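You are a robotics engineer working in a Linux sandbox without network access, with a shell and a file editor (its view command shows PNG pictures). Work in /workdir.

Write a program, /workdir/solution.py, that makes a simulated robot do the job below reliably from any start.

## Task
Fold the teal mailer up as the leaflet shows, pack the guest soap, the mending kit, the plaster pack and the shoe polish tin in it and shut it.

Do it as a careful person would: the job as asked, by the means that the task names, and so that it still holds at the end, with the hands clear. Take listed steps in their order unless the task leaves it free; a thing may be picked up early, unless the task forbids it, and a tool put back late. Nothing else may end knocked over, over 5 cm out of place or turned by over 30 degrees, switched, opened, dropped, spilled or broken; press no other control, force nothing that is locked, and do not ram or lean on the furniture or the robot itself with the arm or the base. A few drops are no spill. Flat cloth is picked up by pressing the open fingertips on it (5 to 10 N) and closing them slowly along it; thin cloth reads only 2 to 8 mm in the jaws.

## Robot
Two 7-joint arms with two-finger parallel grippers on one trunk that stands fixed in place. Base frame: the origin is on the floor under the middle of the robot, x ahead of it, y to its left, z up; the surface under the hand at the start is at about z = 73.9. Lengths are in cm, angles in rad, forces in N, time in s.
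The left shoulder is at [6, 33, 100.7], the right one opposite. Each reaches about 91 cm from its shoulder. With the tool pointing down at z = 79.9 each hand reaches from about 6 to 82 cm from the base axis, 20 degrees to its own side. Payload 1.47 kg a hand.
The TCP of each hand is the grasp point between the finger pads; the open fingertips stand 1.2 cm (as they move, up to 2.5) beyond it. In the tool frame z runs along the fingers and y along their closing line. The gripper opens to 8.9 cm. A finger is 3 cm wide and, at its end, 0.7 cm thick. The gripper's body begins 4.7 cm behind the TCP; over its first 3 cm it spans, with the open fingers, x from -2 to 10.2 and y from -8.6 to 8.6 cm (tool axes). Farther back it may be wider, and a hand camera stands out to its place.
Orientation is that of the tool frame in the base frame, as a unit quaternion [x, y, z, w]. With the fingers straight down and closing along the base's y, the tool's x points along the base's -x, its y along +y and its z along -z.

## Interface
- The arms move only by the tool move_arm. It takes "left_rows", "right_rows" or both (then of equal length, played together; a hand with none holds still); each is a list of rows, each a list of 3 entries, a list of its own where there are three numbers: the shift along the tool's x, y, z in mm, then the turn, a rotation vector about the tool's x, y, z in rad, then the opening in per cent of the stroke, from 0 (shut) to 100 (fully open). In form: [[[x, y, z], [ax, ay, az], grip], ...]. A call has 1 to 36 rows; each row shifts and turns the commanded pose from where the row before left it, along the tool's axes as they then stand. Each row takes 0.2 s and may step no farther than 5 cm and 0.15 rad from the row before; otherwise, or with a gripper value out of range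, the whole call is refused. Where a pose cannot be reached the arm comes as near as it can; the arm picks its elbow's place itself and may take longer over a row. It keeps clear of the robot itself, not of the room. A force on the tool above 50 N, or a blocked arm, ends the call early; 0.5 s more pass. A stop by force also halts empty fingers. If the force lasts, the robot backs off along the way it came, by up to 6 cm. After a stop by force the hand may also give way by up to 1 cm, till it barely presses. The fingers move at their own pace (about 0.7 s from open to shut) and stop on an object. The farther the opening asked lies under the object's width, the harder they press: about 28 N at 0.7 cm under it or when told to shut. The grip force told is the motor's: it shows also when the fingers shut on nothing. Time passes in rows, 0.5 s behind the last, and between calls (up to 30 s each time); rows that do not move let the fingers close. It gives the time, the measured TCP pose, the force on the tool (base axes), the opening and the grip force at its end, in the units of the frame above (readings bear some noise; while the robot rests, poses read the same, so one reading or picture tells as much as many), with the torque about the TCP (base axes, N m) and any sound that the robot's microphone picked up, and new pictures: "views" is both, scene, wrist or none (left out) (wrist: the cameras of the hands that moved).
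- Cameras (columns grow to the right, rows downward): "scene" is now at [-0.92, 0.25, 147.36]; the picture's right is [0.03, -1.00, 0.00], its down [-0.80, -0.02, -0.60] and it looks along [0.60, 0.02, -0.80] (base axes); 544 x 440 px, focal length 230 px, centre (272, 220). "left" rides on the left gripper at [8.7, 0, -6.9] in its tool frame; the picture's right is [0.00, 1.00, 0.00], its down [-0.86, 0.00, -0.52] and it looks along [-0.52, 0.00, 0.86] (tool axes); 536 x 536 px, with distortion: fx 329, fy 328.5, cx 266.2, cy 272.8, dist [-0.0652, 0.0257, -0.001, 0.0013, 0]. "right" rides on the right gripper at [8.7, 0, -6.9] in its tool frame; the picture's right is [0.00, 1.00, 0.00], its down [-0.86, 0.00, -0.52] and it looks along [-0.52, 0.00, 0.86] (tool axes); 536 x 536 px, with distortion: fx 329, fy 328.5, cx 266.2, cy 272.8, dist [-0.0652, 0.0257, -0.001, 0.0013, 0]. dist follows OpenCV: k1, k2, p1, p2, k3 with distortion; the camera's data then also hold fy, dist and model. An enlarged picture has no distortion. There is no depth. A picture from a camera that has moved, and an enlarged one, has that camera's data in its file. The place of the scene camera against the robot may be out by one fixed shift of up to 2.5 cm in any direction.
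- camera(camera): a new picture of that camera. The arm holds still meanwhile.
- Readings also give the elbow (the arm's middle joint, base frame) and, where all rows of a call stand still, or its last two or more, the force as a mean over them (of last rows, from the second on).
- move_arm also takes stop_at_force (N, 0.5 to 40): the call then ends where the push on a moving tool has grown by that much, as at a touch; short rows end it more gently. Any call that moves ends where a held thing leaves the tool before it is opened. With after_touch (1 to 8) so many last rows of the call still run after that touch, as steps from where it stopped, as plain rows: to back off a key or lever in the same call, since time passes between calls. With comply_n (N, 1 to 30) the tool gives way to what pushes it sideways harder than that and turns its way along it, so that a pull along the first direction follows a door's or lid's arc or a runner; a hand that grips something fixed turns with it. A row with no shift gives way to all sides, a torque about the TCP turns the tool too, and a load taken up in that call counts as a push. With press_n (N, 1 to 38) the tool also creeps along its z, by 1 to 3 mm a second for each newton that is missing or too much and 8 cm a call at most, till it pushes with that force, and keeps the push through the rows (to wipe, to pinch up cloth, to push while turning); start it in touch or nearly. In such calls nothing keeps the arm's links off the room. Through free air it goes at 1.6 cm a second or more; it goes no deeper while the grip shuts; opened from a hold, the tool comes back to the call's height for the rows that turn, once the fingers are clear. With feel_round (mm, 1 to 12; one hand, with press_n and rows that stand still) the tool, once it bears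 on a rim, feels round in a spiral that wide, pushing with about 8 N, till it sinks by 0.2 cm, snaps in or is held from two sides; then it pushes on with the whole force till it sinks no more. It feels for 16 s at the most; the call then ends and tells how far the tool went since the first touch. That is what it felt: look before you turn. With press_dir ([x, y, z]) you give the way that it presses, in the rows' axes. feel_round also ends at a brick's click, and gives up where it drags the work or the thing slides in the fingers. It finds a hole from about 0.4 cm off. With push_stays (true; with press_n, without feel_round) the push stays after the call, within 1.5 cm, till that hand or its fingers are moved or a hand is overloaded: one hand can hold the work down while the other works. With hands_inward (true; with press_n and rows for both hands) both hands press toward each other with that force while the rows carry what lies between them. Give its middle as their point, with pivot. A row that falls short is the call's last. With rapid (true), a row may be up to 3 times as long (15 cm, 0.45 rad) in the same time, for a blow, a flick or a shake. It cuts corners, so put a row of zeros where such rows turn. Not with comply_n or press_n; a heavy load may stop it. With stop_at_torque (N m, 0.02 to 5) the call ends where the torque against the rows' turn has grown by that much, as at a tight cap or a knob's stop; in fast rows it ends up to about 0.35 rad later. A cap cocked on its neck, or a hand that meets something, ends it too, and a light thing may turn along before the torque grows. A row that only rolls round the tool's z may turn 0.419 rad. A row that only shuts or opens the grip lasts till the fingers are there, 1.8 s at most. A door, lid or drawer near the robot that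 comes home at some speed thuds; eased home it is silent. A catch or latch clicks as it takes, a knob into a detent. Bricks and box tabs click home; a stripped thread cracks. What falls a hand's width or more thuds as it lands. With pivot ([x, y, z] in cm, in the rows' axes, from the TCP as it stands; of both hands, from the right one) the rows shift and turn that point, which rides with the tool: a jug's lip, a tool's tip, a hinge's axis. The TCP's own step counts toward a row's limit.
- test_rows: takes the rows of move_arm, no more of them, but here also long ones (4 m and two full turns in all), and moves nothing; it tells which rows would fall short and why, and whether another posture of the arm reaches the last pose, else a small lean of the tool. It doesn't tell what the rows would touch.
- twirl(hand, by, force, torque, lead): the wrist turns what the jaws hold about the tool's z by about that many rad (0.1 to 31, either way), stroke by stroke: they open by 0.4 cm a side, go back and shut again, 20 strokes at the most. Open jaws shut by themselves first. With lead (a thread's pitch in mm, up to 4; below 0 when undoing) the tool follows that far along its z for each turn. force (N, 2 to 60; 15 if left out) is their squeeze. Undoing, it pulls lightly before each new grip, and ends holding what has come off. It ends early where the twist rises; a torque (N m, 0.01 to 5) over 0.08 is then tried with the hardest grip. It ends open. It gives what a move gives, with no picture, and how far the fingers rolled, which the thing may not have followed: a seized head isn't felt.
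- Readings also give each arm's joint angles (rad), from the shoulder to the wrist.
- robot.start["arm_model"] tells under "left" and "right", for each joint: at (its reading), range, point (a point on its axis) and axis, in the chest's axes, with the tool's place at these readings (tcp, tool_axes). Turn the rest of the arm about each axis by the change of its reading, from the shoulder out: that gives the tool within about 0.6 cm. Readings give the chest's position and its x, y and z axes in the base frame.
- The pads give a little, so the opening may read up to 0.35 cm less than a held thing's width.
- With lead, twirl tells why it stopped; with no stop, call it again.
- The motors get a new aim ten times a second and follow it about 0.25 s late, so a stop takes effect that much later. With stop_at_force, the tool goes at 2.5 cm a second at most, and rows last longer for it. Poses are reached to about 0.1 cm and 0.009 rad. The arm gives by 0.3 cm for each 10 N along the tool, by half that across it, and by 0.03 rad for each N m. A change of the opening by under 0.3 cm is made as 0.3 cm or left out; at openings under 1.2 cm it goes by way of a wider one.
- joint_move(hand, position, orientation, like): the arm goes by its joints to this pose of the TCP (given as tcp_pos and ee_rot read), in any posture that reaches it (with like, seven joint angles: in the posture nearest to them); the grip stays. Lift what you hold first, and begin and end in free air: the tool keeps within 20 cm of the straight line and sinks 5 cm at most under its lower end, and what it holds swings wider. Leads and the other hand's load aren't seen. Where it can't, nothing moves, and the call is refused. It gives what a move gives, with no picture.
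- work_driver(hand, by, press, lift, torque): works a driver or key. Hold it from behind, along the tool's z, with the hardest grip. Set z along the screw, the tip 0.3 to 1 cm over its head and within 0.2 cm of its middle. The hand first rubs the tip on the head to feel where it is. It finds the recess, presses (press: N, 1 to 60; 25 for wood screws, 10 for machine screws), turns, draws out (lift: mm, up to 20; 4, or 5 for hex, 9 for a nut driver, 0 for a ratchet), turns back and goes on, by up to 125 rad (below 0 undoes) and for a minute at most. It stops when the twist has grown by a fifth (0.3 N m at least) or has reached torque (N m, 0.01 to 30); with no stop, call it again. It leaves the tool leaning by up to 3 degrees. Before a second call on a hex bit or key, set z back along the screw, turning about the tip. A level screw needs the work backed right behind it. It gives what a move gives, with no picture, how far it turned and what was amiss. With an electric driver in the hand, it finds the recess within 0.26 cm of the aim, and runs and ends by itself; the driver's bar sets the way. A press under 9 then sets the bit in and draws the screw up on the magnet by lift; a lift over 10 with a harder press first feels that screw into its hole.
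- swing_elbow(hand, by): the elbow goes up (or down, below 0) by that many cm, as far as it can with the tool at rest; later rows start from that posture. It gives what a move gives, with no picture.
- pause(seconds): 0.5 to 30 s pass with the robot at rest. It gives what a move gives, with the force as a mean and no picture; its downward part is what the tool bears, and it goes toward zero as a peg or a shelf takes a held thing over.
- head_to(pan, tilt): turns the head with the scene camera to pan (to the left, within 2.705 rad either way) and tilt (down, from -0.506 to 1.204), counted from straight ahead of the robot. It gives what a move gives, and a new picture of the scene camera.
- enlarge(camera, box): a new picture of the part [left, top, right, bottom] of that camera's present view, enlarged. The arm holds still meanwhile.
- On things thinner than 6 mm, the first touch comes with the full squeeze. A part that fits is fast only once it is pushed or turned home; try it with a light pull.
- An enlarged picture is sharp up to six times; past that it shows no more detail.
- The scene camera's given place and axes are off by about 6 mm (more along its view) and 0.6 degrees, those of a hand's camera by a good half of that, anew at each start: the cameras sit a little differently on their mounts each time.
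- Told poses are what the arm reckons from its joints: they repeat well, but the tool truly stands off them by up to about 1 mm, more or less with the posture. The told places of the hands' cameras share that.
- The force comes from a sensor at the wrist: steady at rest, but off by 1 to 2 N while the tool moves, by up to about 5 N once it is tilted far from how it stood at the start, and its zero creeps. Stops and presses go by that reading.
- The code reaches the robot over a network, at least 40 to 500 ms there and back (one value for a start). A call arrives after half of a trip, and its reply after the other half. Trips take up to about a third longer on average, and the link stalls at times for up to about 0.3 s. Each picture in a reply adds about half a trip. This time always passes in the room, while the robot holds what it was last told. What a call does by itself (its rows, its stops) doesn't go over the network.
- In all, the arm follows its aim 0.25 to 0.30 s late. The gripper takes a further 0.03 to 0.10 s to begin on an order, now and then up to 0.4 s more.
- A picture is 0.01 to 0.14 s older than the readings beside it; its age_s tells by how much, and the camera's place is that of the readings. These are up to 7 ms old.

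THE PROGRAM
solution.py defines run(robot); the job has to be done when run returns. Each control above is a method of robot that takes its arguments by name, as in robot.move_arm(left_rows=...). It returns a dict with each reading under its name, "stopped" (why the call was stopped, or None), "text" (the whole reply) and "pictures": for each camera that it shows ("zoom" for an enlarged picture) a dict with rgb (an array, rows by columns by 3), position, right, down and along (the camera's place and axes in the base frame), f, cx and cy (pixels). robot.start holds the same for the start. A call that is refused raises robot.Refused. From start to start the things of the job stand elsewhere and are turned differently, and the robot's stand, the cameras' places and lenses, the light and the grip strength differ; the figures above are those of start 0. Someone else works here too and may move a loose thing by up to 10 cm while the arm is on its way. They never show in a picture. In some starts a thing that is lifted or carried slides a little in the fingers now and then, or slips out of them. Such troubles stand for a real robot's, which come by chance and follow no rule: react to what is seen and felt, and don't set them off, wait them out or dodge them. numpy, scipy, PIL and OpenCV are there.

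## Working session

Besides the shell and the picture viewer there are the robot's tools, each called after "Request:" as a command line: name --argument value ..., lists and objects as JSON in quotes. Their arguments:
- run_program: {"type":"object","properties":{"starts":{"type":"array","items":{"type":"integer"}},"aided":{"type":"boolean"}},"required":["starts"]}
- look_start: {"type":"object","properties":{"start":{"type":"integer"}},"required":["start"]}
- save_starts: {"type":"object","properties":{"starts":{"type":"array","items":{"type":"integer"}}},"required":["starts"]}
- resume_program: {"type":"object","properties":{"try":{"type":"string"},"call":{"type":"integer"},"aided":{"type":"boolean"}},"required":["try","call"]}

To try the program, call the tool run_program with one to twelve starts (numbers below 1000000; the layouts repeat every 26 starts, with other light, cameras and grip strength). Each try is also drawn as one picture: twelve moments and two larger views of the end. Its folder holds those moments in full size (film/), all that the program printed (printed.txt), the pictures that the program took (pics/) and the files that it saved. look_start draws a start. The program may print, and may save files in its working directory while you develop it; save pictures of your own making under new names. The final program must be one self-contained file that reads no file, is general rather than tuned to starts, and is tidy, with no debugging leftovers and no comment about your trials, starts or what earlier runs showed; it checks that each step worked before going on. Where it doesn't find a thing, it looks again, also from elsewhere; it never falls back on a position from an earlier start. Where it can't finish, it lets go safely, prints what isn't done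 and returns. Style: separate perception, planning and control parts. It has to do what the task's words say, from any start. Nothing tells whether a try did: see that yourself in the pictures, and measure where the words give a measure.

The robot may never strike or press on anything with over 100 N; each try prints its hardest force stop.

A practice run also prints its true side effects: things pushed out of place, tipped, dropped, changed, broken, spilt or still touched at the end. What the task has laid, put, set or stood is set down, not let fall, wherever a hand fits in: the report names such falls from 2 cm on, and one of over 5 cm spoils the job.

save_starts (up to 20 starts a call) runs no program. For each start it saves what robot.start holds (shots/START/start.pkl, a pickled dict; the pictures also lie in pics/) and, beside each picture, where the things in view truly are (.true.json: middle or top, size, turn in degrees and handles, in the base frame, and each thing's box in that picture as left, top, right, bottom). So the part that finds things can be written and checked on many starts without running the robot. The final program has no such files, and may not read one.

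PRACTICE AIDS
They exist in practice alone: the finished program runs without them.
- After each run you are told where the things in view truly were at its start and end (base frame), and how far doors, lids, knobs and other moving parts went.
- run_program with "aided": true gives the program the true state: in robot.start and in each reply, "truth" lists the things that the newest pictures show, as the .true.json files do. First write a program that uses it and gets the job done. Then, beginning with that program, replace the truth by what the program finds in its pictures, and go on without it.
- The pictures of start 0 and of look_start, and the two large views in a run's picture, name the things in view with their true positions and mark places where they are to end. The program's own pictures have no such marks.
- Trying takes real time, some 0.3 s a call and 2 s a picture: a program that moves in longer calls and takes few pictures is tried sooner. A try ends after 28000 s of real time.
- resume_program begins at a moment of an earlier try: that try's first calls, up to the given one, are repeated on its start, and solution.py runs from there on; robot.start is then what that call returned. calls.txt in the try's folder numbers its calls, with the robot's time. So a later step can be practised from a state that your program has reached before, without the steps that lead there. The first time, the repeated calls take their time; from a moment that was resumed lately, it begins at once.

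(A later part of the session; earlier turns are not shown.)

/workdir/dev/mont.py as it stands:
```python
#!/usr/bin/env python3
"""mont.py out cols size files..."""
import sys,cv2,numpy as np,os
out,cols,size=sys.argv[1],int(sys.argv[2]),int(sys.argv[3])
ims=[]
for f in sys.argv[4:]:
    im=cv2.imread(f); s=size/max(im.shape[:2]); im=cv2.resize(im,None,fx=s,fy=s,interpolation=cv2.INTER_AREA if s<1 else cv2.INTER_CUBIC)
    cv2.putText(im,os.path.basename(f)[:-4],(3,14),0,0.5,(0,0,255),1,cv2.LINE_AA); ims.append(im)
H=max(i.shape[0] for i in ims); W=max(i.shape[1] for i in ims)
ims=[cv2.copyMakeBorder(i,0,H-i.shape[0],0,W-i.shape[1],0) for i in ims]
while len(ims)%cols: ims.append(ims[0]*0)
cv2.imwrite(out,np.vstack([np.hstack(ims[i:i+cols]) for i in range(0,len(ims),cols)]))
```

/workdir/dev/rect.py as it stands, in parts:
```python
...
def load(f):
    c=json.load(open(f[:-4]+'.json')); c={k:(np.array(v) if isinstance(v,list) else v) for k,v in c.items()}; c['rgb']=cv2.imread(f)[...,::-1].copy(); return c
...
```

```bash
cd /workdir && cat src/10_geometry.py src/40_control.py
```

```text
"""Folds the teal mailer, packs four small goods in it and shuts it.

Lengths are in cm and angles in degrees unless a name says otherwise. The mailer's own frame has its
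origin on the table under the middle of its floor, u toward the lid, v to the left and z up.
"""
from dataclasses import dataclass, replace

import cv2
import numpy as np
from scipy import ndimage
from scipy.optimize import least_squares
from scipy.spatial.transform import Rotation

# ======================================================================================================
# Geometry: the mailer, the hands and frames on the table
# ======================================================================================================

LEFT, RIGHT = 1, -1
HAND = {LEFT: "left", RIGHT: "right"}
UP = np.array([0.0, 0.0, 1.0])
CARD = 0.3


def vec(*values):
    return np.array(values, float)


def unit(v):
    return np.asarray(v, float) / np.linalg.norm(v)


def turn(axis, degrees):
    return cv2.Rodrigues(np.asarray(axis, float) * np.radians(degrees))[0]


def wrap(degrees, period=360.0):
    return (degrees + period / 2) % period - period / 2


@dataclass(frozen=True)
class Panel:
    """One stiff piece of the blank, as it lies flat: its crease and its outline in (u, v)."""
    parent: object
    crease: tuple
    axis: tuple
    outline: tuple


def _both_halves(half):
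    return tuple(half) + tuple((u, -v) for u, v in reversed(half))


def _cut_pattern():
    panels = {
        "floor": Panel(None, (0, 0), (0, 1), _both_halves([(-5.4, 9.58), (5.4, 9.58)])),
        "front": Panel("floor", (-5.4, 0), (0, 1), _both_halves(
            [(-10.45, 0.3), (-10.8, 0.85), (-11.45, 1.05), (-11.45, 9.24), (-5.4, 9.24)])),
        "back": Panel("floor", (5.4, 0), (0, -1), _both_halves([(5.4, 9.24), (11.52, 9.24)])),
        "lid": Panel("back", (11.52, 0), (0, -1), _both_halves([(11.52, 8.4), (21.96, 8.4)])),
        "tuck": Panel("lid", (21.96, 0), (0, -1), _both_halves(
            [(21.96, 7.9), (25.2, 7.9), (26.2, 7.6), (27.0, 6.8), (27.35, 5.7)])),
    }
    ear = [(5.7, 9.24), (5.7, 13.6), (6.1, 14.05), (9.8, 14.05), (11.1, 11.65), (11.3, 9.24)]
    wing = [(11.75, 8.4), (11.9, 9.4), (12.5, 10.6), (13.6, 11.8), (16.1, 13.55), (19.5, 13.55), (21.25, 8.4)]
    for side in (LEFT, RIGHT):
        for name, parent, crease, outline in (
                ("front ear", "front", 9.24, [(-u, v) for u, v in reversed(ear)]),
                ("back ear", "back", 9.24, ear),
                ("wing", "lid", 8.4, wing),
                ("outer", "floor", 9.58, [(-5.55, 9.58), (-5.55, 15.68), (5.55, 15.68), (5.55, 9.58)]),
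                ("top", ("outer", side), 15.68, [(-5.15, 15.68), (-5.15, 16.35), (5.15, 16.35), (5.15, 15.68)]),
                ("inner", ("top", side), 16.35, [(-5.15, 16.35), (-4.8, 22.05), (4.8, 22.05), (5.15, 16.35)])):
            points = tuple((u, side * v) for u, v in outline[::side])
            panels[name, side] = Panel(parent, (0, side * crease), (side, 0), points)
    return panels


PANELS = _cut_pattern()


def panel_frames(folds):
    """Rotation and shift that take each panel from the flat blank to where these crease angles put it."""
    frames = {None: (np.eye(3), np.zeros(3))}
    for name, panel in PANELS.items():
        rot, shift = frames[panel.parent]
        bend = turn((*panel.axis, 0), folds.get(name, 0.0))
        crease = vec(*panel.crease, CARD / 2)
        frames[name] = rot @ bend, shift + rot @ (crease - bend @ crease)
    del frames[None]
    return frames


@dataclass(frozen=True)
class Pose:
    """A hand: the point midway between its fingertips, its tool axes and its opening."""
    tip: np.ndarray
    rot: np.ndarray
    width: float = 0.0

    @property
    def tcp(self):
        return self.tip - self.rot[:, 2] * finger_reach(self.width)

    def shifted(self, by):
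        return replace(self, tip=self.tip + by)

    def opened(self, width):
        return replace(self, width=width)


def finger_reach(width):
    """How far the fingertips stand beyond the TCP; they swing on 5.5 cm links."""
    return np.sqrt(5.5 ** 2 - (width / 2 - 0.89) ** 2) - 3.0


def attitude(lean_x, lean_y, heading):
    """Tool axes with the wrist leaning so far toward x and y, and the camera on the side of the heading."""
    return turn((-lean_y, lean_x, 0), 1.0) @ turn(UP, heading) @ np.diag([1.0, -1.0, -1.0])


def lean_and_heading(rot, hand):
    """The reverse of attitude, with the heading inside the span that this hand's wrist can roll through."""
    back = -rot[:, 2]
    lean = back[:2] / max(np.hypot(*back[:2]), 1e-9) * np.degrees(np.arccos(np.clip(back[2], -1, 1)))
    camera = turn((-lean[1], lean[0], 0), -1.0) @ rot[:, 0]
    middle = -30.0 * hand
    return vec(*lean, middle + wrap(np.degrees(np.arctan2(camera[1], camera[0])) - middle))


SHUT_TIP = np.array([(a * x, b * y, z) for x, y, z in ((1.5, 0.65, 0.0), (0.6, 1.3, -0.85))
                     for a in (1, -1) for b in (1, -1)])


@dataclass(frozen=True)
class Site:
    """A frame on the table. With side = RIGHT it is mirrored, so that v counts outward on that side."""
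    origin: np.ndarray
    yaw: float
    side: int = LEFT

    def on(self, side):
        return replace(self, side=side)

    def direction(self, u, v, z):
        return turn(UP, self.yaw) @ vec(u, self.side * v, z)

    def point(self, u, v, z):
        return self.origin + self.direction(u, v, z)

    def local(self, point):
        return (np.asarray(point) - self.origin) @ turn(UP, self.yaw) * (1, self.side, 1)

    def rot(self, aim):
        lean_u, lean_v, heading = aim
        return turn(UP, self.yaw) @ attitude(lean_u, self.side * lean_v, self.side * heading)

    def pose(self, at, aim, width=0.0):
        return Pose(self.point(*at), self.rot(aim), width)

    def against(self, panel, spot, folds, aim, gap=0.0, inside=False):
        """Shut fingertips that touch a panel's outside (or inside) at a spot of the flat blank."""
        rot, shift = panel_frames(folds)[panel]
        yaw = turn(UP, self.yaw)
        point = self.origin + yaw @ (rot @ vec(spot[0], self.side * spot[1], CARD * inside) + shift)
        normal = yaw @ rot[:, 2] * (1 if inside else -1)
        tool = self.rot(aim)
        return Pose(point + normal * (gap - np.min(SHUT_TIP @ tool.T @ normal)), tool)


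# ======================================================================================================
# Control: moving the hands
# ======================================================================================================

STROKE = 8.88
FAST, STEADY, SLOW = 4.0, 1.2, 0.5


class Setback(Exception):
    """A step did not go as planned."""


class Arms:
    """Plays lists of poses on one hand or both and keeps track of what was commanded."""

    def __init__(self, robot):
        self.robot = robot
        self.reply = robot.start
        self.pose = {hand: self.measured(hand) for hand in HAND}
        self.heard = ""

    def measured(self, hand):
        name = HAND[hand]
        rot = Rotation.from_quat(self.reply[name + "_ee_rot"]).as_matrix()
        width = float(np.clip(self.reply[name + "_gripper_width"], 0, STROKE))
        return Pose(vec(*self.reply[name + "_tcp_pos"]) + rot[:, 2] * finger_reach(width), rot, width)

    def force(self, hand):
        return vec(*self.reply[HAND[hand] + "_force"])

    def go(self, hand, *poses, pace=FAST, **options):
        return self.together({hand: poses}, pace=pace, **options)

    def together(self, paths, pace=FAST, **options):
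        """Goes through the poses at up to `pace` cm a row. True if a touch that was asked for ended it."""
        steps = self._steps(paths, pace)
        for first in range(0, len(steps), 36):
            rows = {hand: [] for hand in paths}
            for step in steps[first:first + 36]:
                for hand, pose in step.items():
                    rows[hand].append(self._row(self.pose[hand], pose))
                    self.pose[hand] = pose
            self.reply = self.robot.move_arm(**{HAND[hand] + "_rows": rows[hand] for hand in rows}, **options)
            text = self.reply["text"]
            self.heard += text
            if self.reply["stopped"] or "out of reach" in text:
                for hand in paths:
                    self._take_measured(hand)
                if "as much as was asked" in text:
                    return True
                raise Setback("an arm stopped short: " + str(self.reply["stopped"] or "out of reach"))
        return False

    def _take_measured(self, hand):
        now, width = self.measured(hand), self.pose[hand].width
        self.pose[hand] = Pose(now.tcp + now.rot[:, 2] * finger_reach(width), now.rot, width)

    def _steps(self, paths, pace):
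        steps, last = [], dict(self.pose)
        for index in range(max(map(len, paths.values()))):
            goal = {hand: path[min(index, len(path) - 1)] for hand, path in paths.items()}
            aims = {hand: (lean_and_heading(last[hand].rot, hand), lean_and_heading(goal[hand].rot, hand))
                    for hand in goal}
            count = 1
            for hand, (start, end) in aims.items():
                swing = np.hypot(*(end - start)[:2]) + abs(end[2] - start[2])
                way = np.linalg.norm(goal[hand].tip - last[hand].tip)
                count = max(count, int(np.ceil(max(way / pace, swing / 8.2) - 1e-6)))
            for part in np.arange(1, count + 1) / count:
                steps.append({hand: Pose(last[hand].tip + part * (goal[hand].tip - last[hand].tip),
                                         attitude(*(start + part * (end - start))),
                                         last[hand].width + part * (goal[hand].width - last[hand].width))
                              for hand, (start, end) in aims.items()})
            last.update(goal)
        return steps

    @staticmethod
    def _row(start, end):
        shift = start.rot.T @ (end.tcp - start.tcp) * 10
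        twist = Rotation.from_matrix(start.rot.T @ end.rot).as_rotvec()
        return [shift.tolist(), twist.tolist(), float(np.clip(end.width / STROKE * 100, 0, 100))]
```

```bash
cd /workdir && cat dev/kin.py dev/base0.py dev/rect.py; cat /tmp/d1.py
```

```text
"""offline IK + clearance. exec after the src parts."""
import pickle, numpy as np
from scipy.spatial import cKDTree
np.set_printoptions(precision=2, suppress=True, linewidth=200)
START0 = pickle.load(open('/workdir/shots/0/start.pkl','rb'))
def fk(hand, q):
    m = START0['arm_model'][HAND[hand]]; R = np.eye(3); t = vec(0,0,100.68); P=[]; A=[]
    for i in range(7):
        p = vec(*m['point'][i]); a = unit(m['axis'][i]); P.append(R@p+t); A.append(R@a)
        B = turn(a, np.degrees(q[i]-m['at'][i])); t = t + R@(p-B@p); R = R@B
    return R@vec(*m['tcp'])+t, R@np.array(m['tool_axes']).T, np.array(P), np.array(A)
RANGE = np.array(START0['arm_model']['left']['range'])
def ik(hand, q, tcp, rot, iters=12):
    q = q.copy()
    for it in range(iters):
        p,R,P,A = fk(hand,q)
        e = np.r_[(tcp-p)/30, cv2.Rodrigues(rot@R.T)[0].ravel()]
        if it>1 and np.abs(e).max()<3e-4: break
        J = np.vstack([np.cross(A,p-P).T/30, A.T])
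        W = np.ones(7)
        for _ in range(2):
            Jw = J*W; Ji = Jw.T@np.linalg.inv(Jw@Jw.T+4e-4*np.eye(6)); dq = Ji@e
            if it<2:
                g = np.zeros(7); g[:3] = np.cross(A[:3],P[3]-P[:3])@vec(0,0.25*hand,1)/30*0.3
                lim = np.maximum(0,np.abs(q-RANGE.mean(1))-(np.ptp(RANGE,axis=1)/2-0.4)); g -= np.sign(q-RANGE.mean(1))*lim*0.5
                dq += (np.eye(7)-Ji@Jw)@(g*W)
            hit = (q+dq<RANGE[:,0])|(q+dq>RANGE[:,1])
            if not hit.any(): break
            W[hit]=0
        q = np.clip(q+dq*min(1,0.3/np.abs(dq).max()),RANGE[:,0],RANGE[:,1]); q[3]=max(q[3],0.42)
    p,R,P,A = fk(hand,q)
    return q, np.linalg.norm(tcp-p)+30*np.linalg.norm(cv2.Rodrigues(rot@R.T)[0]), P
def boxpts(x,y,z,d=0.6):
    g=[np.linspace(a,b,max(2,int(np.ceil((b-a)/d))+1)) for a,b in (x,y,z)]
    G=np.stack(np.meshgrid(*g,indexing='ij'),-1); m=np.ones(G.shape[:3],bool); m[1:-1,1:-1,1:-1]=False; return G[m]
def tube(a,b,r,d=0.8):
    a=vec(*a);b=vec(*b); L=np.linalg.norm(b-a); w=(b-a)/L; x=unit(np.cross(w,[.3,.5,.81])); y=np.cross(w,x)
    return np.array([a+w*s+r*(np.cos(t)*x+np.sin(t)*y) for s in np.linspace(0,L,int(L/d)+2) for t in np.linspace(0,2*np.pi,int(6.3*r/d)+3)])
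_cam = boxpts((-1.3,1.3),(-1.3,1.3),(-2.7,-0.1))@turn((0,1,0),-31.2).T+vec(8.7,0,-6.9)
_body = boxpts((-3.75,3.75),(-5,5),(-15,-4.7),0.8); _body=_body*np.c_[np.where(np.abs(_body[:,1])>3,1-(np.abs(_body[:,1])-3)*0.15,1),np.ones((len(_body),2))]
FIXED = {'body':_body,'conn':boxpts((-6,-3.7),(-1.6,1.6),(-12.5,-8.5)),'cam':np.vstack([_cam,tube((3.7,0,-12.5),(9.2,0,-8.3),0.5)]),'flange':tube((0,0,-15),(0,0,-28),4,1.2)}
_cache={}
def hand_parts(w):
    k=round(w,1)
    if k not in _cache:
        t=finger_reach(k); h=k/2
        fin=np.vstack([boxpts((-1.5,1.5),(h,h+.65),(t-4,t-1.5),.4),boxpts((-.8,.8),(h+.65,h+1.3),(t-4,t-1.5),.4)])
        tip=np.vstack([boxpts((-1.5,1.5),(h,h+.65),(t-1.5,t),.3),boxpts((-.6,.6),(h+.65,h+1.3),(t-1.5,t-.85),.3)])
        a=np.arcsin((h-.89)/5.5); piv=vec(0,3.5,-8.45); kn=turn((1,0,0),-np.degrees(a)-9.3)@(vec(0,5.1,-3.7)-piv)+piv
        pr=[(h+.2,t-4,1.6),(h+1.7,t-4.6,1.6),(h+3.0,t-5.65,1.2),(kn[1],kn[2],.7),(kn[1]*.5+2.4,kn[2]*.5-4.2,.7)]
        link=np.array([(x*(p[2]+s*(q[2]-p[2])),p[0]+s*(q[0]-p[0]),p[1]+s*(q[1]-p[1])) for p,q in zip(pr,pr[1:]) for s in np.linspace(0,1,6) for x in (-1,-.5,0,.5,1)])
        link=np.vstack([link,[(x,h+.2+s*(1.3-h-.2),t-4.4+s*(-7-t+4.4)) for s in np.linspace(0,1,8) for x in (-1.7,0,1.7)]])
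        m=lambda P: np.vstack([P,P*(1,-1,1)])
        _cache[k]={**FIXED,'tip':m(tip),'finger':m(fin),'link':m(link)}
    return _cache[k]
def world_parts(pose): return {k:v@pose.rot.T+pose.tcp for k,v in hand_parts(pose.width).items()}
def poly_dist(P2,poly):
    a=np.array(poly); b=np.roll(a,-1,0); d=b-a; r=P2[:,None]-a; t=np.clip((r*d).sum(-1)/(d*d).sum(-1),0,1)
    dist=np.linalg.norm(r-t[...,None]*d,axis=-1).min(1)
    cond=((a[:,1]>P2[:,None,1])!=(b[:,1]>P2[:,None,1]))&(P2[:,None,0]<a[:,0]+(P2[:,None,1]-a[:,1])*d[:,0]/np.where(d[:,1]==0,1e-9,d[:,1]))
    return np.where(cond.sum(1)%2==1,0,dist)
def card_clear(site,pose,folds,skip=()):
    out=[]; fr=panel_frames(folds); s=site.on(LEFT)
    for part,P in world_parts(pose).items():
        L=s.local(P); out.append((L[:,2].min(),part,'table'))
        for n,(R,t) in fr.items():
            if part=='tip' and n in skip: continue
            Q=(L-t)@R; near=np.abs(Q[:,2]-.15)<3
            if not near.any(): continue
            Q=Q[near]; out.append((np.hypot(poly_dist(Q[:,:2],PANELS[n].outline),Q[:,2]-.15).min()-.15,part,n))
    return sorted(out,key=lambda x:x[0])
def arm_pts(P): return np.vstack([tube(P[3],P[4],4.5,2),tube(P[4],P[6]+unit(P[4]-P[6])*5,4.5,2)])
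def hands_clear(a,b,Pa=None,Pb=None):
    A=world_parts(a);B=world_parts(b)
    if Pa is not None: A['arm']=arm_pts(Pa); B['arm']=arm_pts(Pb)
    nb=np.concatenate([[k]*len(v) for k,v in B.items()]); tr=cKDTree(np.vstack(list(B.values()))); best=(99,'','')
    for k,v in A.items():
        d,i=tr.query(v,distance_upper_bound=12); j=d.argmin()
        if d[j]<best[0]: best=(d[j],k,str(nb[i[j]]))
    return best
class Fake:
    """stands in for the robot: integrates rows, runs IK"""
    def __init__(s):
        s.start=dict(START0); s.q={h:np.array(START0['arm_model'][HAND[h]]['at']) for h in HAND}
        s.t={h:(vec(*START0[HAND[h]+'_tcp_pos']),Rotation.from_quat(START0[HAND[h]+'_ee_rot']).as_matrix(),8.88) for h in HAND}; s.P={h:fk(h,s.q[h])[2] for h in HAND}; s.reset(); s.time=0
    def reset(s): s.stat={h:dict(err=0,stretch=0,lim=9,j=0,jump=0) for h in HAND}; s.hh=(99,'','')
    def pose(s,h): p,R,w=s.t[h]; return Pose(p+R[:,2]*finger_reach(w),R,w)
    def move_arm(s,left_rows=None,right_rows=None,**kw):
        rows={h:r for h,r in ((LEFT,left_rows),(RIGHT,right_rows)) if r}
        n=len(next(iter(rows.values()))); s.time+=n*.2+.8
        for i in range(n):
            for h,r in rows.items():
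                sh,tw,g=r[i]; assert np.linalg.norm(sh)<=50 and np.linalg.norm(tw)<=.15,(sh,tw)
                p,R,w=s.t[h]; s.t[h]=(p+R@vec(*sh)/10,R@Rotation.from_rotvec(tw).as_matrix(),g*.0888)
                q,err,P=ik(h,s.q[h],*s.t[h][:2]); st=s.stat[h]; st['jump']=max(st['jump'],np.abs(q-s.q[h]).max()); s.q[h]=q; s.P[h]=P
                st['err']=max(st['err'],err); st['stretch']=max(st['stretch'],np.linalg.norm(P[4]-P[0]))
                mg=np.minimum(q-RANGE[:,0],RANGE[:,1]-q)
                if mg.min()<st['lim']: st['lim']=mg.min(); st['j']=mg.argmin()+1
            if i%2==0 or i==n-1: s.hh=min(s.hh,hands_clear(s.pose(LEFT),s.pose(RIGHT),s.P[LEFT],s.P[RIGHT]))
        r={'text':'','stopped':None,'time_s':s.time}
        for h in HAND:
            p,R,w=s.t[h]; n=HAND[h]; r.update({n+'_tcp_pos':p,n+'_ee_rot':Rotation.from_matrix(R).as_quat(),n+'_gripper_width':w,n+'_force':[0,0,0]})
        return r
    def report(s):
        o=' '.join(f"{HAND[h][0]}[str{st['stretch']:.1f} J{st['j']}:{st['lim']:.2f}"+(f" ERR{st['err']:.1f}" if st['err']>.15 else '')+(f" JUMP{st['jump']:.1f}" if st['jump']>.45 else '')+']' for h,st in s.stat.items() if st['stretch'])
        if s.hh[0]<6: o+=f" hh{s.hh[0]:.1f}:{s.hh[1]}/{s.hh[2]}"
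        s.reset(); return o
def nm(n): return n if isinstance(n,str) else n[0]+('L' if n[1]>0 else 'R')
def clear_str(site,pose,folds,skip=(),under=1.0):
    return ' '.join(f"{p}/{nm(n)}:{d:.1f}" for d,p,n in [x for x in card_clear(site,pose,folds,skip) if x[0]<under][:5])
import numpy as np, cv2, json, pickle, time
from scipy.spatial.transform import Rotation as Rot, Slerp
np.set_printoptions(precision=2, suppress=True, linewidth=200)
DOWN = np.diag([-1.0, 1.0, -1.0])
def Rz(a): return Rot.from_euler('z', a, degrees=True).as_matrix()
def Ry(a): return Rot.from_euler('y', a, degrees=True).as_matrix()
def Rx(a): return Rot.from_euler('x', a, degrees=True).as_matrix()
def V(*a): return np.array(a, float)
def unit(v): return np.asarray(v, float) / np.linalg.norm(v)
def frame(z, x):
    z = unit(z); x = unit(np.asarray(x, float) - z * (z @ np.asarray(x, float))); return np.stack([x, np.cross(z, x), z], 1)
SHORT = {'front wall':'F','back wall':'B','lid':'LID','tuck flap':'TUCK'}
for s_, S_ in (('left','l'),('right','r')):
    for a_, b_ in (('inner wall','IN'),('wall top','TOP'),('outer wall','OUT'),('front ear','FE'),('back ear','BE'),('lid wing','W')): SHORT[s_+' '+a_] = S_+b_
def truth_line(r):
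    if not r.get('truth'): return ''
    o = []; m = ''
    for t in r['truth']:
        if t['name'] == 'teal mailer': m = f"M{t['centre']} y{t['yaw']:.0f} t{t['tilt']} "
        if 'now' in t: o.append(f"{SHORT[t['name'][12:]]}={t['now']:.0f}")
    return m + ' '.join(sorted(x for x in o if not x.endswith(('=0','=-0'))))
class Bot:
    def __init__(s, robot):
        s.r = robot; s.last = robot.start
        s.p = {}; s.R = {}; s.g = {}
        for h in ('left', 'right'):
            s.sync(h); s.g[h] = min(100, max(0,s.last[h + '_gripper_width'] / 8.88 * 100))
    def sync(s, h):
        s.p[h] = np.array(s.last[h + '_tcp_pos'], float); s.R[h] = Rot.from_quat(s.last[h + '_ee_rot']).as_matrix()
    def show(s, tag, hands=('left','right')):
        r = s.last
        extra = [l for l in r['text'].split('\n') if not l.startswith(('time_s','left_','right_','chest','head','left joints','right joints'))]
        print(tag, f"t{r['time_s']}", *[f"{h[0]}:{V(*r[h+'_tcp_pos'])} F{V(*r[h+'_force'])} w{r[h+'_gripper_width']}" for h in hands], truth_line(r), extra or '')
    def go(s, step=4.0, astep=0.14, **kw):
        """each hand: (p,R,g) or list of them"""
        tg = {h: kw.pop(h) for h in ('left', 'right') if h in kw}
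        tg = {h: (t if isinstance(t, list) else [t]) for h, t in tg.items()}
        rows = {h: [] for h in tg}
        for k in range(max(len(t) for t in tg.values())):
            cur = {h: t[min(k, len(t) - 1)] for h, t in tg.items()}
            n = 1; ends = {}
            for h, (p, R, g) in cur.items():
                ends[h] = split(s.R[h], h), split(R, h)
                n = max(n, int(np.ceil(np.linalg.norm(np.array(p) - s.p[h]) / step)), int(np.ceil((np.linalg.norm((ends[h][0]-ends[h][1])[:2]) + abs(ends[h][0][2]-ends[h][1][2])) / astep)))
            for h, (p, R, g) in cur.items():
                d = (np.array(p) - s.p[h]) / n; Rc = s.R[h]
                for i in range(1, n + 1):
                    Rn = join(ends[h][0] + (ends[h][1] - ends[h][0]) * i / n)
                    rows[h].append([(Rc.T @ d * 10).tolist(), Rot.from_matrix(Rc.T @ Rn).as_rotvec().tolist(), float(g)]); Rc = Rn
                s.p[h] = np.array(p, float); s.R[h] = R; s.g[h] = g
        n = len(next(iter(rows.values()))); views = kw.pop('views', None)
        for i in range(0, n, 36):
            if views and i + 36 >= n: kw['views'] = views
            s.last = s.r.move_arm(**{h + '_rows': r[i:i + 36] for h, r in rows.items()}, **kw)
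            if s.last['stopped'] or 'out of reach' in s.last['text'] or 'press_n' in kw:
                for h in tg: s.sync(h)
                break
        return s.last
def mailer_frame(r):
    m = next(t for t in r['truth'] if t['name'] == 'teal mailer')
    return V(m['centre'][0], m['centre'][1], m['foot_top_z'][0]), Rz(m['yaw'] + 90)
def zoom(robot, cam, P, half, name='scene'):
    d = np.asarray(P) - cam['position']; z = d @ cam['along']
    x, y = cam['f'] * d @ cam['right'] / z + cam['cx'], cam['f'] * d @ cam['down'] / z + cam['cy']; h = half * cam['f'] / z
    return robot.enlarge(camera=name, box=[int(x - h * 1.236), int(y - h), int(x + h * 1.236), int(y + h)])
def tipz(g):
    return -3.0 + np.sqrt(5.5**2 - (g * 0.0444 - 0.89)**2)

def split(R, h):
    z = R[:, 2]; ax = np.cross([0, 0, -1.0], z); n = np.linalg.norm(ax)
    t = ax / n * np.arctan2(n, -z[2]) if n > 1e-9 else ax
    x = Rot.from_rotvec(-t).apply(R[:, 0]); mid = np.radians(30 if h == 'right' else -30)
    return V(t[0], t[1], mid + (np.arctan2(x[1], x[0]) - mid + np.pi) % (2 * np.pi) - np.pi)
def join(a):
    return Rot.from_rotvec([a[0], a[1], 0]).as_matrix() @ Rz(np.degrees(a[2])) @ np.diag([1.0, -1, -1])
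import json,numpy as np,cv2
def load(f):
    c=json.load(open(f[:-4]+'.json')); c={k:(np.array(v) if isinstance(v,list) else v) for k,v in c.items()}; c['rgb']=cv2.imread(f)[...,::-1].copy(); return c
def project(c,P):
    d=np.asarray(P)-c['position']; z=d@c['along']; x=d@c['right']/z; y=d@c['down']/z
    if 'dist' in c:
        k1,k2,p1,p2,k3=c['dist']; r2=x*x+y*y; k=1+k1*r2+k2*r2**2+k3*r2**3
        x,y=x*k+2*p1*x*y+p2*(r2+2*x*x),y*k+p1*(r2+2*y*y)+2*p2*x*y
    return np.stack([c['f']*x+c['cx'],c.get('fy',c['f'])*y+c['cy']],-1)
for f in ('src/10_geometry.py','src/40_control.py','dev/kin.py'): exec(open('/workdir/'+f).read())
import sys
X=float(sys.argv[1]); site=Site(vec(X,0,74),0); F=Fake(); A=Arms(F)
def mv(tag,h,pose,folds,skip=()):
    A.go(h,pose); print(f'{tag:12s}',F.report(),clear_str(site,pose,folds,skip),'| other',clear_str(site,A.pose[-h],folds,('floor','front',('inner',-h),('top',-h),('outer',-h)),0.8).replace('tip/table:0.3',''))
L=site.on(LEFT);R=site.on(RIGHT)
A.together({h:[site.on(h).pose((-5,22,25),(0,0,0))] for h in HAND}); print(F.report())
mv('hold',LEFT,L.against('floor',(3,2),{},(0,35,0),inside=True),{},['floor'])
for a in (-10,30,90,130,165): mv(f'front{a}',RIGHT,R.against('front',(-9.9,2.5),{'front':a},(-40,20,0)),{'front':a},['front'])
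A.go(RIGHT,R.pose((-5,22,15),(0,40,0))); F.report()
for a,aim,spot in ((25,(0,70,0),(12,9)),(45,(10,65,0),(12,8)),(70,(20,55,0),(11,7)),(100,(20,50,0),(11,6))): 
    f={'front':85,'back':a}; mv(f'back{a}',RIGHT,R.against('back',spot,f,aim),f,['back','lid'])
f={'front':85,'back':100}
mv('flap',LEFT,L.pose((0,17,1),(0,30,90),8),f,[('inner',1),('top',1)])
for a,aim,spot in ((100,(20,45,0),(10.5,-3)),(130,(5,35,0),(10.5,-3)),(160,(0,25,0),(10.5,-3))): 
    f={'front':85,'back':a,'lid':min(0,(148-a)*2)}; mv(f'back{a}',RIGHT,R.against('back',spot,f,aim),f,['back','lid'])
```

View /workdir/start0/pics/000_scene.png

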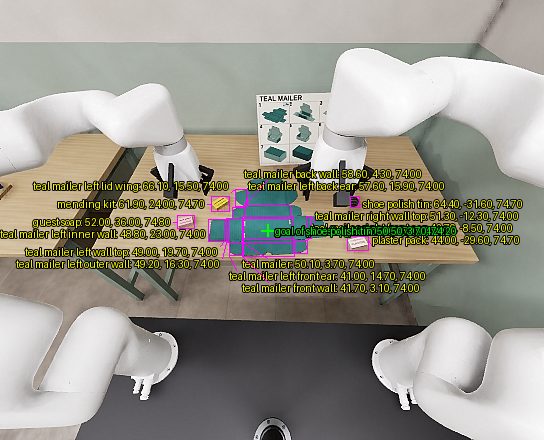

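```bash
cd /workdir && ls runs/003_start0/pics runs/014_start0 runs/014_start0/pics runs/014_start0/film pics; tail -40 solution.py; cat runs/014_start0/printed.txt | cut -c1-260; python3 -c "
import json
for t in json.load(open('shots/0/pics/000_scene.true.json')): print(str(t)[:400])
"
```

```text
pics:

runs/003_start0/pics:
000_left.json
000_left.png
000_right.json
000_right.png
000_scene.json
000_scene.png
001_scene.json
001_scene.png
002_zoom.json
002_zoom.png
003_zoom.json
003_zoom.png
004_zoom.json
004_zoom.png
005_zoom.json
005_zoom.png
006_zoom.json
006_zoom.png
007_zoom.json
007_zoom.png
008_zoom.json
008_zoom.png
009_zoom.json
009_zoom.png
010_zoom.json
010_zoom.png
011_zoom.json
011_zoom.png
012_zoom.json
012_zoom.png
013_right.json
013_right.png
015_zoom.json
015_zoom.png
016_zoom.json
016_zoom.png
017_zoom.json
017_zoom.png
018_zoom.json
018_zoom.png
019_right.json
019_right.png
020_zoom.json
020_zoom.png

runs/014_start0:
calls.txt
film
film.png
pics
printed.txt
solution.py

runs/014_start0/film:
00_0s.png
01_5s.png
02_11s.png
03_11s.png
04_19s.png
05_25s.png
06_31s.png
07_37s.png
08_44s.png
09_44s.png
10_65s.png
11_66s.png

runs/014_start0/pics:
000_left.json
000_left.png
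000_right.json
000_right.png
000_scene.json
000_scene.png
021_zoom.json
021_zoom.png
029_zoom.json
029_zoom.png

def split(R, h):
    z = R[:, 2]; ax = np.cross([0, 0, -1.0], z); n = np.linalg.norm(ax)
    t = ax / n * np.arctan2(n, -z[2]) if n > 1e-9 else ax
    x = Rot.from_rotvec(-t).apply(R[:, 0]); mid = np.radians(30 if h == 'right' else -30)
    return V(t[0], t[1], mid + (np.arctan2(x[1], x[0]) - mid + np.pi) % (2 * np.pi) - np.pi)
def join(a):
    return Rot.from_rotvec([a[0], a[1], 0]).as_matrix() @ Rz(np.degrees(a[2])) @ np.diag([1.0, -1, -1])
def run(robot):
    t0=time.time()
    b = Bot(robot)
    c, M = mailer_frame(robot.start)
    def P(p, R, g, off=(0,0)):
        R = M @ R
        return (c + M @ V(*p) - R @ V(off[0], off[1], tipz(g)), R, g)
    RL = frame([0,0,-1], [1,0,0])
    sh=lambda t: b.show(t,['right'])
    cam = robot.start['pictures']['scene']
    g=0; off=(-1.5,0)
    def RR(t): return Ry(-t) @ frame([0,0,-1], [-1,0,0])
    b.go(left=P([3.5,3,8],RL,60), right=P([-18,-3,12],RR(45),g,off))
    b.go(left=P([3.5,3,1],RL,60))
    b.go(left=P([3.5,3,-0.1],RL,60),step=.2); b.show('press',['left'])
    b.go(left=P([-.5,3,-0.1],RL,60),step=.5); b.show('drag',['left'])
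    b.go(left=P([-.5,3,-0.75],RL,60),step=.2); b.show('press',['left'])
    c, M = mailer_frame(b.last)
    b.go(right=P([-12.5,-3,-1],RR(45),g,off)); sh('below')
    b.go(right=P([-10.9,-3,-1],RR(45),g,off)); sh('below')
    def push(a):
        r=np.radians(a); return P([-5.4-4.5*np.cos(r)-.15*np.sin(r),-3,.15+4.5*np.sin(r)-.15*np.cos(r)],RR(45),g,off if a<135 else (1.5,0))
    lo=0
    for a in (90,110,130,150,170):
        b.go(right=[push(x) for x in range(lo,a+1,10)]+[push(a)]*2, step=1); sh(f'{a}')
        if a==150: zoom(robot, cam, c, 20)
        lo=a-80
        b.go(right=[push(x) for x in range(a,lo-1,-10)], step=1); sh(f'rel')
    b.go(right=push(60), step=1); sh(f'rel')
    b.last = robot.pause(seconds=15); sh(' +15s')
    zoom(robot, cam, c, 20)
    print(time.time()-t0)
press t8.5 l:[53.42  6.88 76.35] F[-2.8  1.5  6.4] w5.32 M[50.1, 3.7, 74.0] y-86 t0  
drag t11.1 l:[49.68  6.61 76.38] F[ 2.8 -0.3  5.5] w5.32 M[47.0, 3.3, 74.0] y-85 t0  
press t12.7 l:[49.65  6.53 76.32] F[-1.5  2.7 17.1] w5.48 M[47.0, 3.3, 74.0] y-85 t0  
below t14.3 r:[32.03 -1.   73.53] F[-0.5  0.2  0.8] w0.0 M[47.0, 3.3, 74.0] y-85 t0  
below t15.3 r:[33.59 -0.94 73.57] F[-0.6  0.   0.6] w0.0 M[47.0, 3.3, 74.0] y-85 t0  
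90 t18.7 r:[38.71 -0.46 79.25] F[-4.8 -0.4  1.5] w0.0 M[47.2, 3.2, 74.0] y-84 t0 F=84 
rel t21.2 r:[34.66 -0.81 75.38] F[-0.5  0.6  0.9] w0.0 M[47.2, 3.2, 74.0] y-84 t0 F=42 
110 t24.6 r:[40.36 -0.22 79.16] F[-3.5  0.1  3. ] w0.0 M[47.2, 3.2, 74.0] y-84 t0 F=104 
rel t27.2 r:[35.13 -0.78 76.83] F[-1.1  0.1  0.9] w0.0 M[47.2, 3.2, 74.0] y-84 t0 F=53 
130 t30.6 r:[41.89 -0.1  78.49] F[-3.   1.6  4.3] w0.0 M[47.2, 3.2, 74.0] y-84 t0 F=125 
rel t33.1 r:[36.16 -0.76 78.05] F[-0.5  0.3  0.7] w0.0 M[47.2, 3.2, 74.0] y-84 t0 F=65 
150 t37.1 r:[44.62  0.04 79.33] F[-9.3 -2.3  7. ] w0.0 M[47.4, 3.2, 74.0] y-83 t0 F=141 lFE=-12 rFE=-12 
rel t40.7 r:[37.42 -0.62 78.93] F[-0.6  0.1  0.5] w0.0 M[47.4, 3.2, 74.0] y-83 t0 F=76 lFE=-1 rFE=-1 
170 t44.4 r:[45.23  0.23 79.44] F[-2.6  0.6  5.8] w0.0 M[47.9, 3.3, 74.0] y-83 t0 F=140 lFE=-12 lOUT=1 rFE=-12 ['stops so far: 1, the hardest at 50 N', 'stopped in row 15 (left hand): the force on the tool passed its limit at 50 N (the readings are from after 
rel t48.0 r:[38.85 -0.53 79.04] F[-0.3  0.2  1.2] w0.0 M[48.0, 3.3, 74.0] y-83 t0 F=80 lFE=-8 lOUT=1 rFE=-8 ['stops so far: 1, the hardest at 50 N']
rel t49.4 r:[36.65 -0.73 78.36] F[-0.2  0.   1.4] w0.0 M[48.0, 3.3, 74.0] y-83 t0 F=80 lFE=-8 lOUT=1 rFE=-8 ['stops so far: 1, the hardest at 50 N']
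 +15s t65.2 r:[36.63 -0.73 78.35] F[-0.4  0.2  1.2] w0.0 M[48.0, 3.3, 74.0] y-83 t0 F=80 lFE=-8 lOUT=1 rFE=-8 ['stops so far: 1, the hardest at 50 N']
81.84057235717773
time_s
things
```

```bash
cd /workdir && python3 dev/mont.py /tmp/m.png 3 520 runs/003_start0/pics/00[1-9]_*.png && python3 -c "
import json
for t in json.load(open('shots/0/pics/000_scene.true.json'))['things']: print(str(t)[:330])
"
```

```text
{'name': 'teal mailer', 'centre': [50.1, 3.7, 74.0], 'size': [19.1, 10.8, 0.3], 'yaw': -86.0, 'tilt': 0, 'foot_top_z': [73.9, 74.2], 'box': [242, 216, 293, 242]}
{'name': 'guest soap', 'centre': [52.0, 36.0, 74.8], 'size': [5.6, 3.8, 1.8], 'yaw': 112.0, 'tilt': 0, 'foot_top_z': [73.9, 75.7], 'box': [177, 215, 194, 228]}
{'name': 'teal mailer inside', 'top': [50.5, 3.7, 74.2], 'size': [14.7, 8.1], 'yaw': -86.0}
{'name': 'mending kit', 'centre': [61.9, 24.0, 74.7], 'size': [6.2, 4.0, 1.7], 'yaw': 136.0, 'tilt': 0, 'foot_top_z': [73.9, 75.6], 'box': [211, 196, 229, 211]}
{'name': 'plaster pack', 'centre': [44.0, -29.6, 74.7], 'size': [6.4, 3.6, 1.7], 'yaw': -74.0, 'tilt': 0, 'foot_top_z': [73.9, 75.6], 'box': [347, 236, 368, 250]}
{'name': 'shoe polish tin', 'centre': [64.4, -31.6, 74.7], 'size': [4.8, 4.8, 1.7], 'yaw': -98.0, 'tilt': 0, 'foot_top_z': [73.9, 75.6], 'box': [350, 196, 359, 207]}
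{'name': 'teal mailer left inner wall', 'centre': [48.8, 23.0, 74.0], 'handles': [[48.6, 25.2, 74.0]], 'moves': 'turns', 'axis': [1.0, 0.07, 0.0], 'pivot': [49.0, 20.0, 74.0], 'now': 0.0, 'shut_open': [90.0, 0.0], 'box': [208, 219, 226, 241]}
{'name': 'teal mailer left wall top', 'centre': [49.0, 19.7, 74.0], 'moves': 'turns', 'axis': [1.0, 0.07, 0.0], 'pivot': [49.0, 19.3, 74.0], 'now': 0.0, 'shut_open': [90.0, 0.0], 'box': [224, 219, 228, 241]}
{'name': 'teal mailer left outer wall', 'centre': [49.2, 16.3, 74.0], 'moves': 'turns', 'axis': [1.0, 0.07, 0.0], 'pivot': [49.5, 13.2, 74.0], 'now': -0.0, 'shut_open': [90.0, 0.0], 'box': [226, 218, 243, 242]}
{'name': 'teal mailer left front ear', 'centre': [41.0, 14.7, 74.0], 'handles': [[41.3, 16.5, 74.0]], 'moves': 'turns', 'axis': [1.0, 0.07, 0.0], 'pivot': [41.0, 12.3, 74.0], 'now': -0.0, 'shut_open': [90.0, 0.0], 'box': [229, 242, 243, 255]}
{'name': 'teal mailer left back ear', 'centre': [57.6, 15.9, 74.0], 'handles': [[57.1, 17.6, 74.0]], 'moves': 'turns', 'axis': [1.0, 0.07, 0.0], 'pivot': [58.0, 13.5, 74.0], 'now': 0.0, 'shut_open': [90.0, 0.0], 'box': [232, 207, 244, 218]}
{'name': 'teal mailer left lid wing', 'centre': [66.1, 15.5, 74.0], 'handles': [[67.0, 17.8, 74.0]], 'moves': 'turns', 'axis': [1.0, 0.07, 0.0], 'pivot': [66.1, 13.3, 74.0], 'now': 0.0, 'shut_open': [90.0, 0.0], 'box': [235, 189, 247, 206]}
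{'name': 'teal mailer front wall', 'centre': [41.7, 3.1, 74.0], 'moves': 'turns', 'axis': [-0.07, 1.0, 0.0], 'pivot': [44.7, 3.3, 74.0], 'now': 0.0, 'shut_open': [90.0, 0.0], 'box': [242, 239, 294, 256]}
{'name': 'teal mailer right front ear', 'centre': [42.7, -8.5, 74.0], 'handles': [[43.2, -10.3, 74.0]], 'moves': 'turns', 'axis': [-1.0, -0.07, 0.0], 'pivot': [42.3, -6.1, 74.0], 'now': -0.0, 'shut_open': [90.0, 0.0], 'box': [293, 240, 307, 253]}
{'name': 'teal mailer back wall', 'centre': [58.6, 4.3, 74.0], 'moves': 'turns', 'axis': [0.07, -1.0, 0.0], 'pivot': [55.5, 4.1, 74.0], 'now': -0.0, 'shut_open': [90.0, 0.0], 'box': [244, 205, 290, 218]}
{'name': 'teal mailer right wall top', 'centre': [51.3, -12.3, 74.0], 'moves': 'turns', 'axis': [-1.0, -0.07, 0.0], 'pivot': [51.2, -12.0, 74.0], 'now': 0.0, 'shut_open': [90.0, 0.0], 'box': [306, 216, 311, 238]}
```

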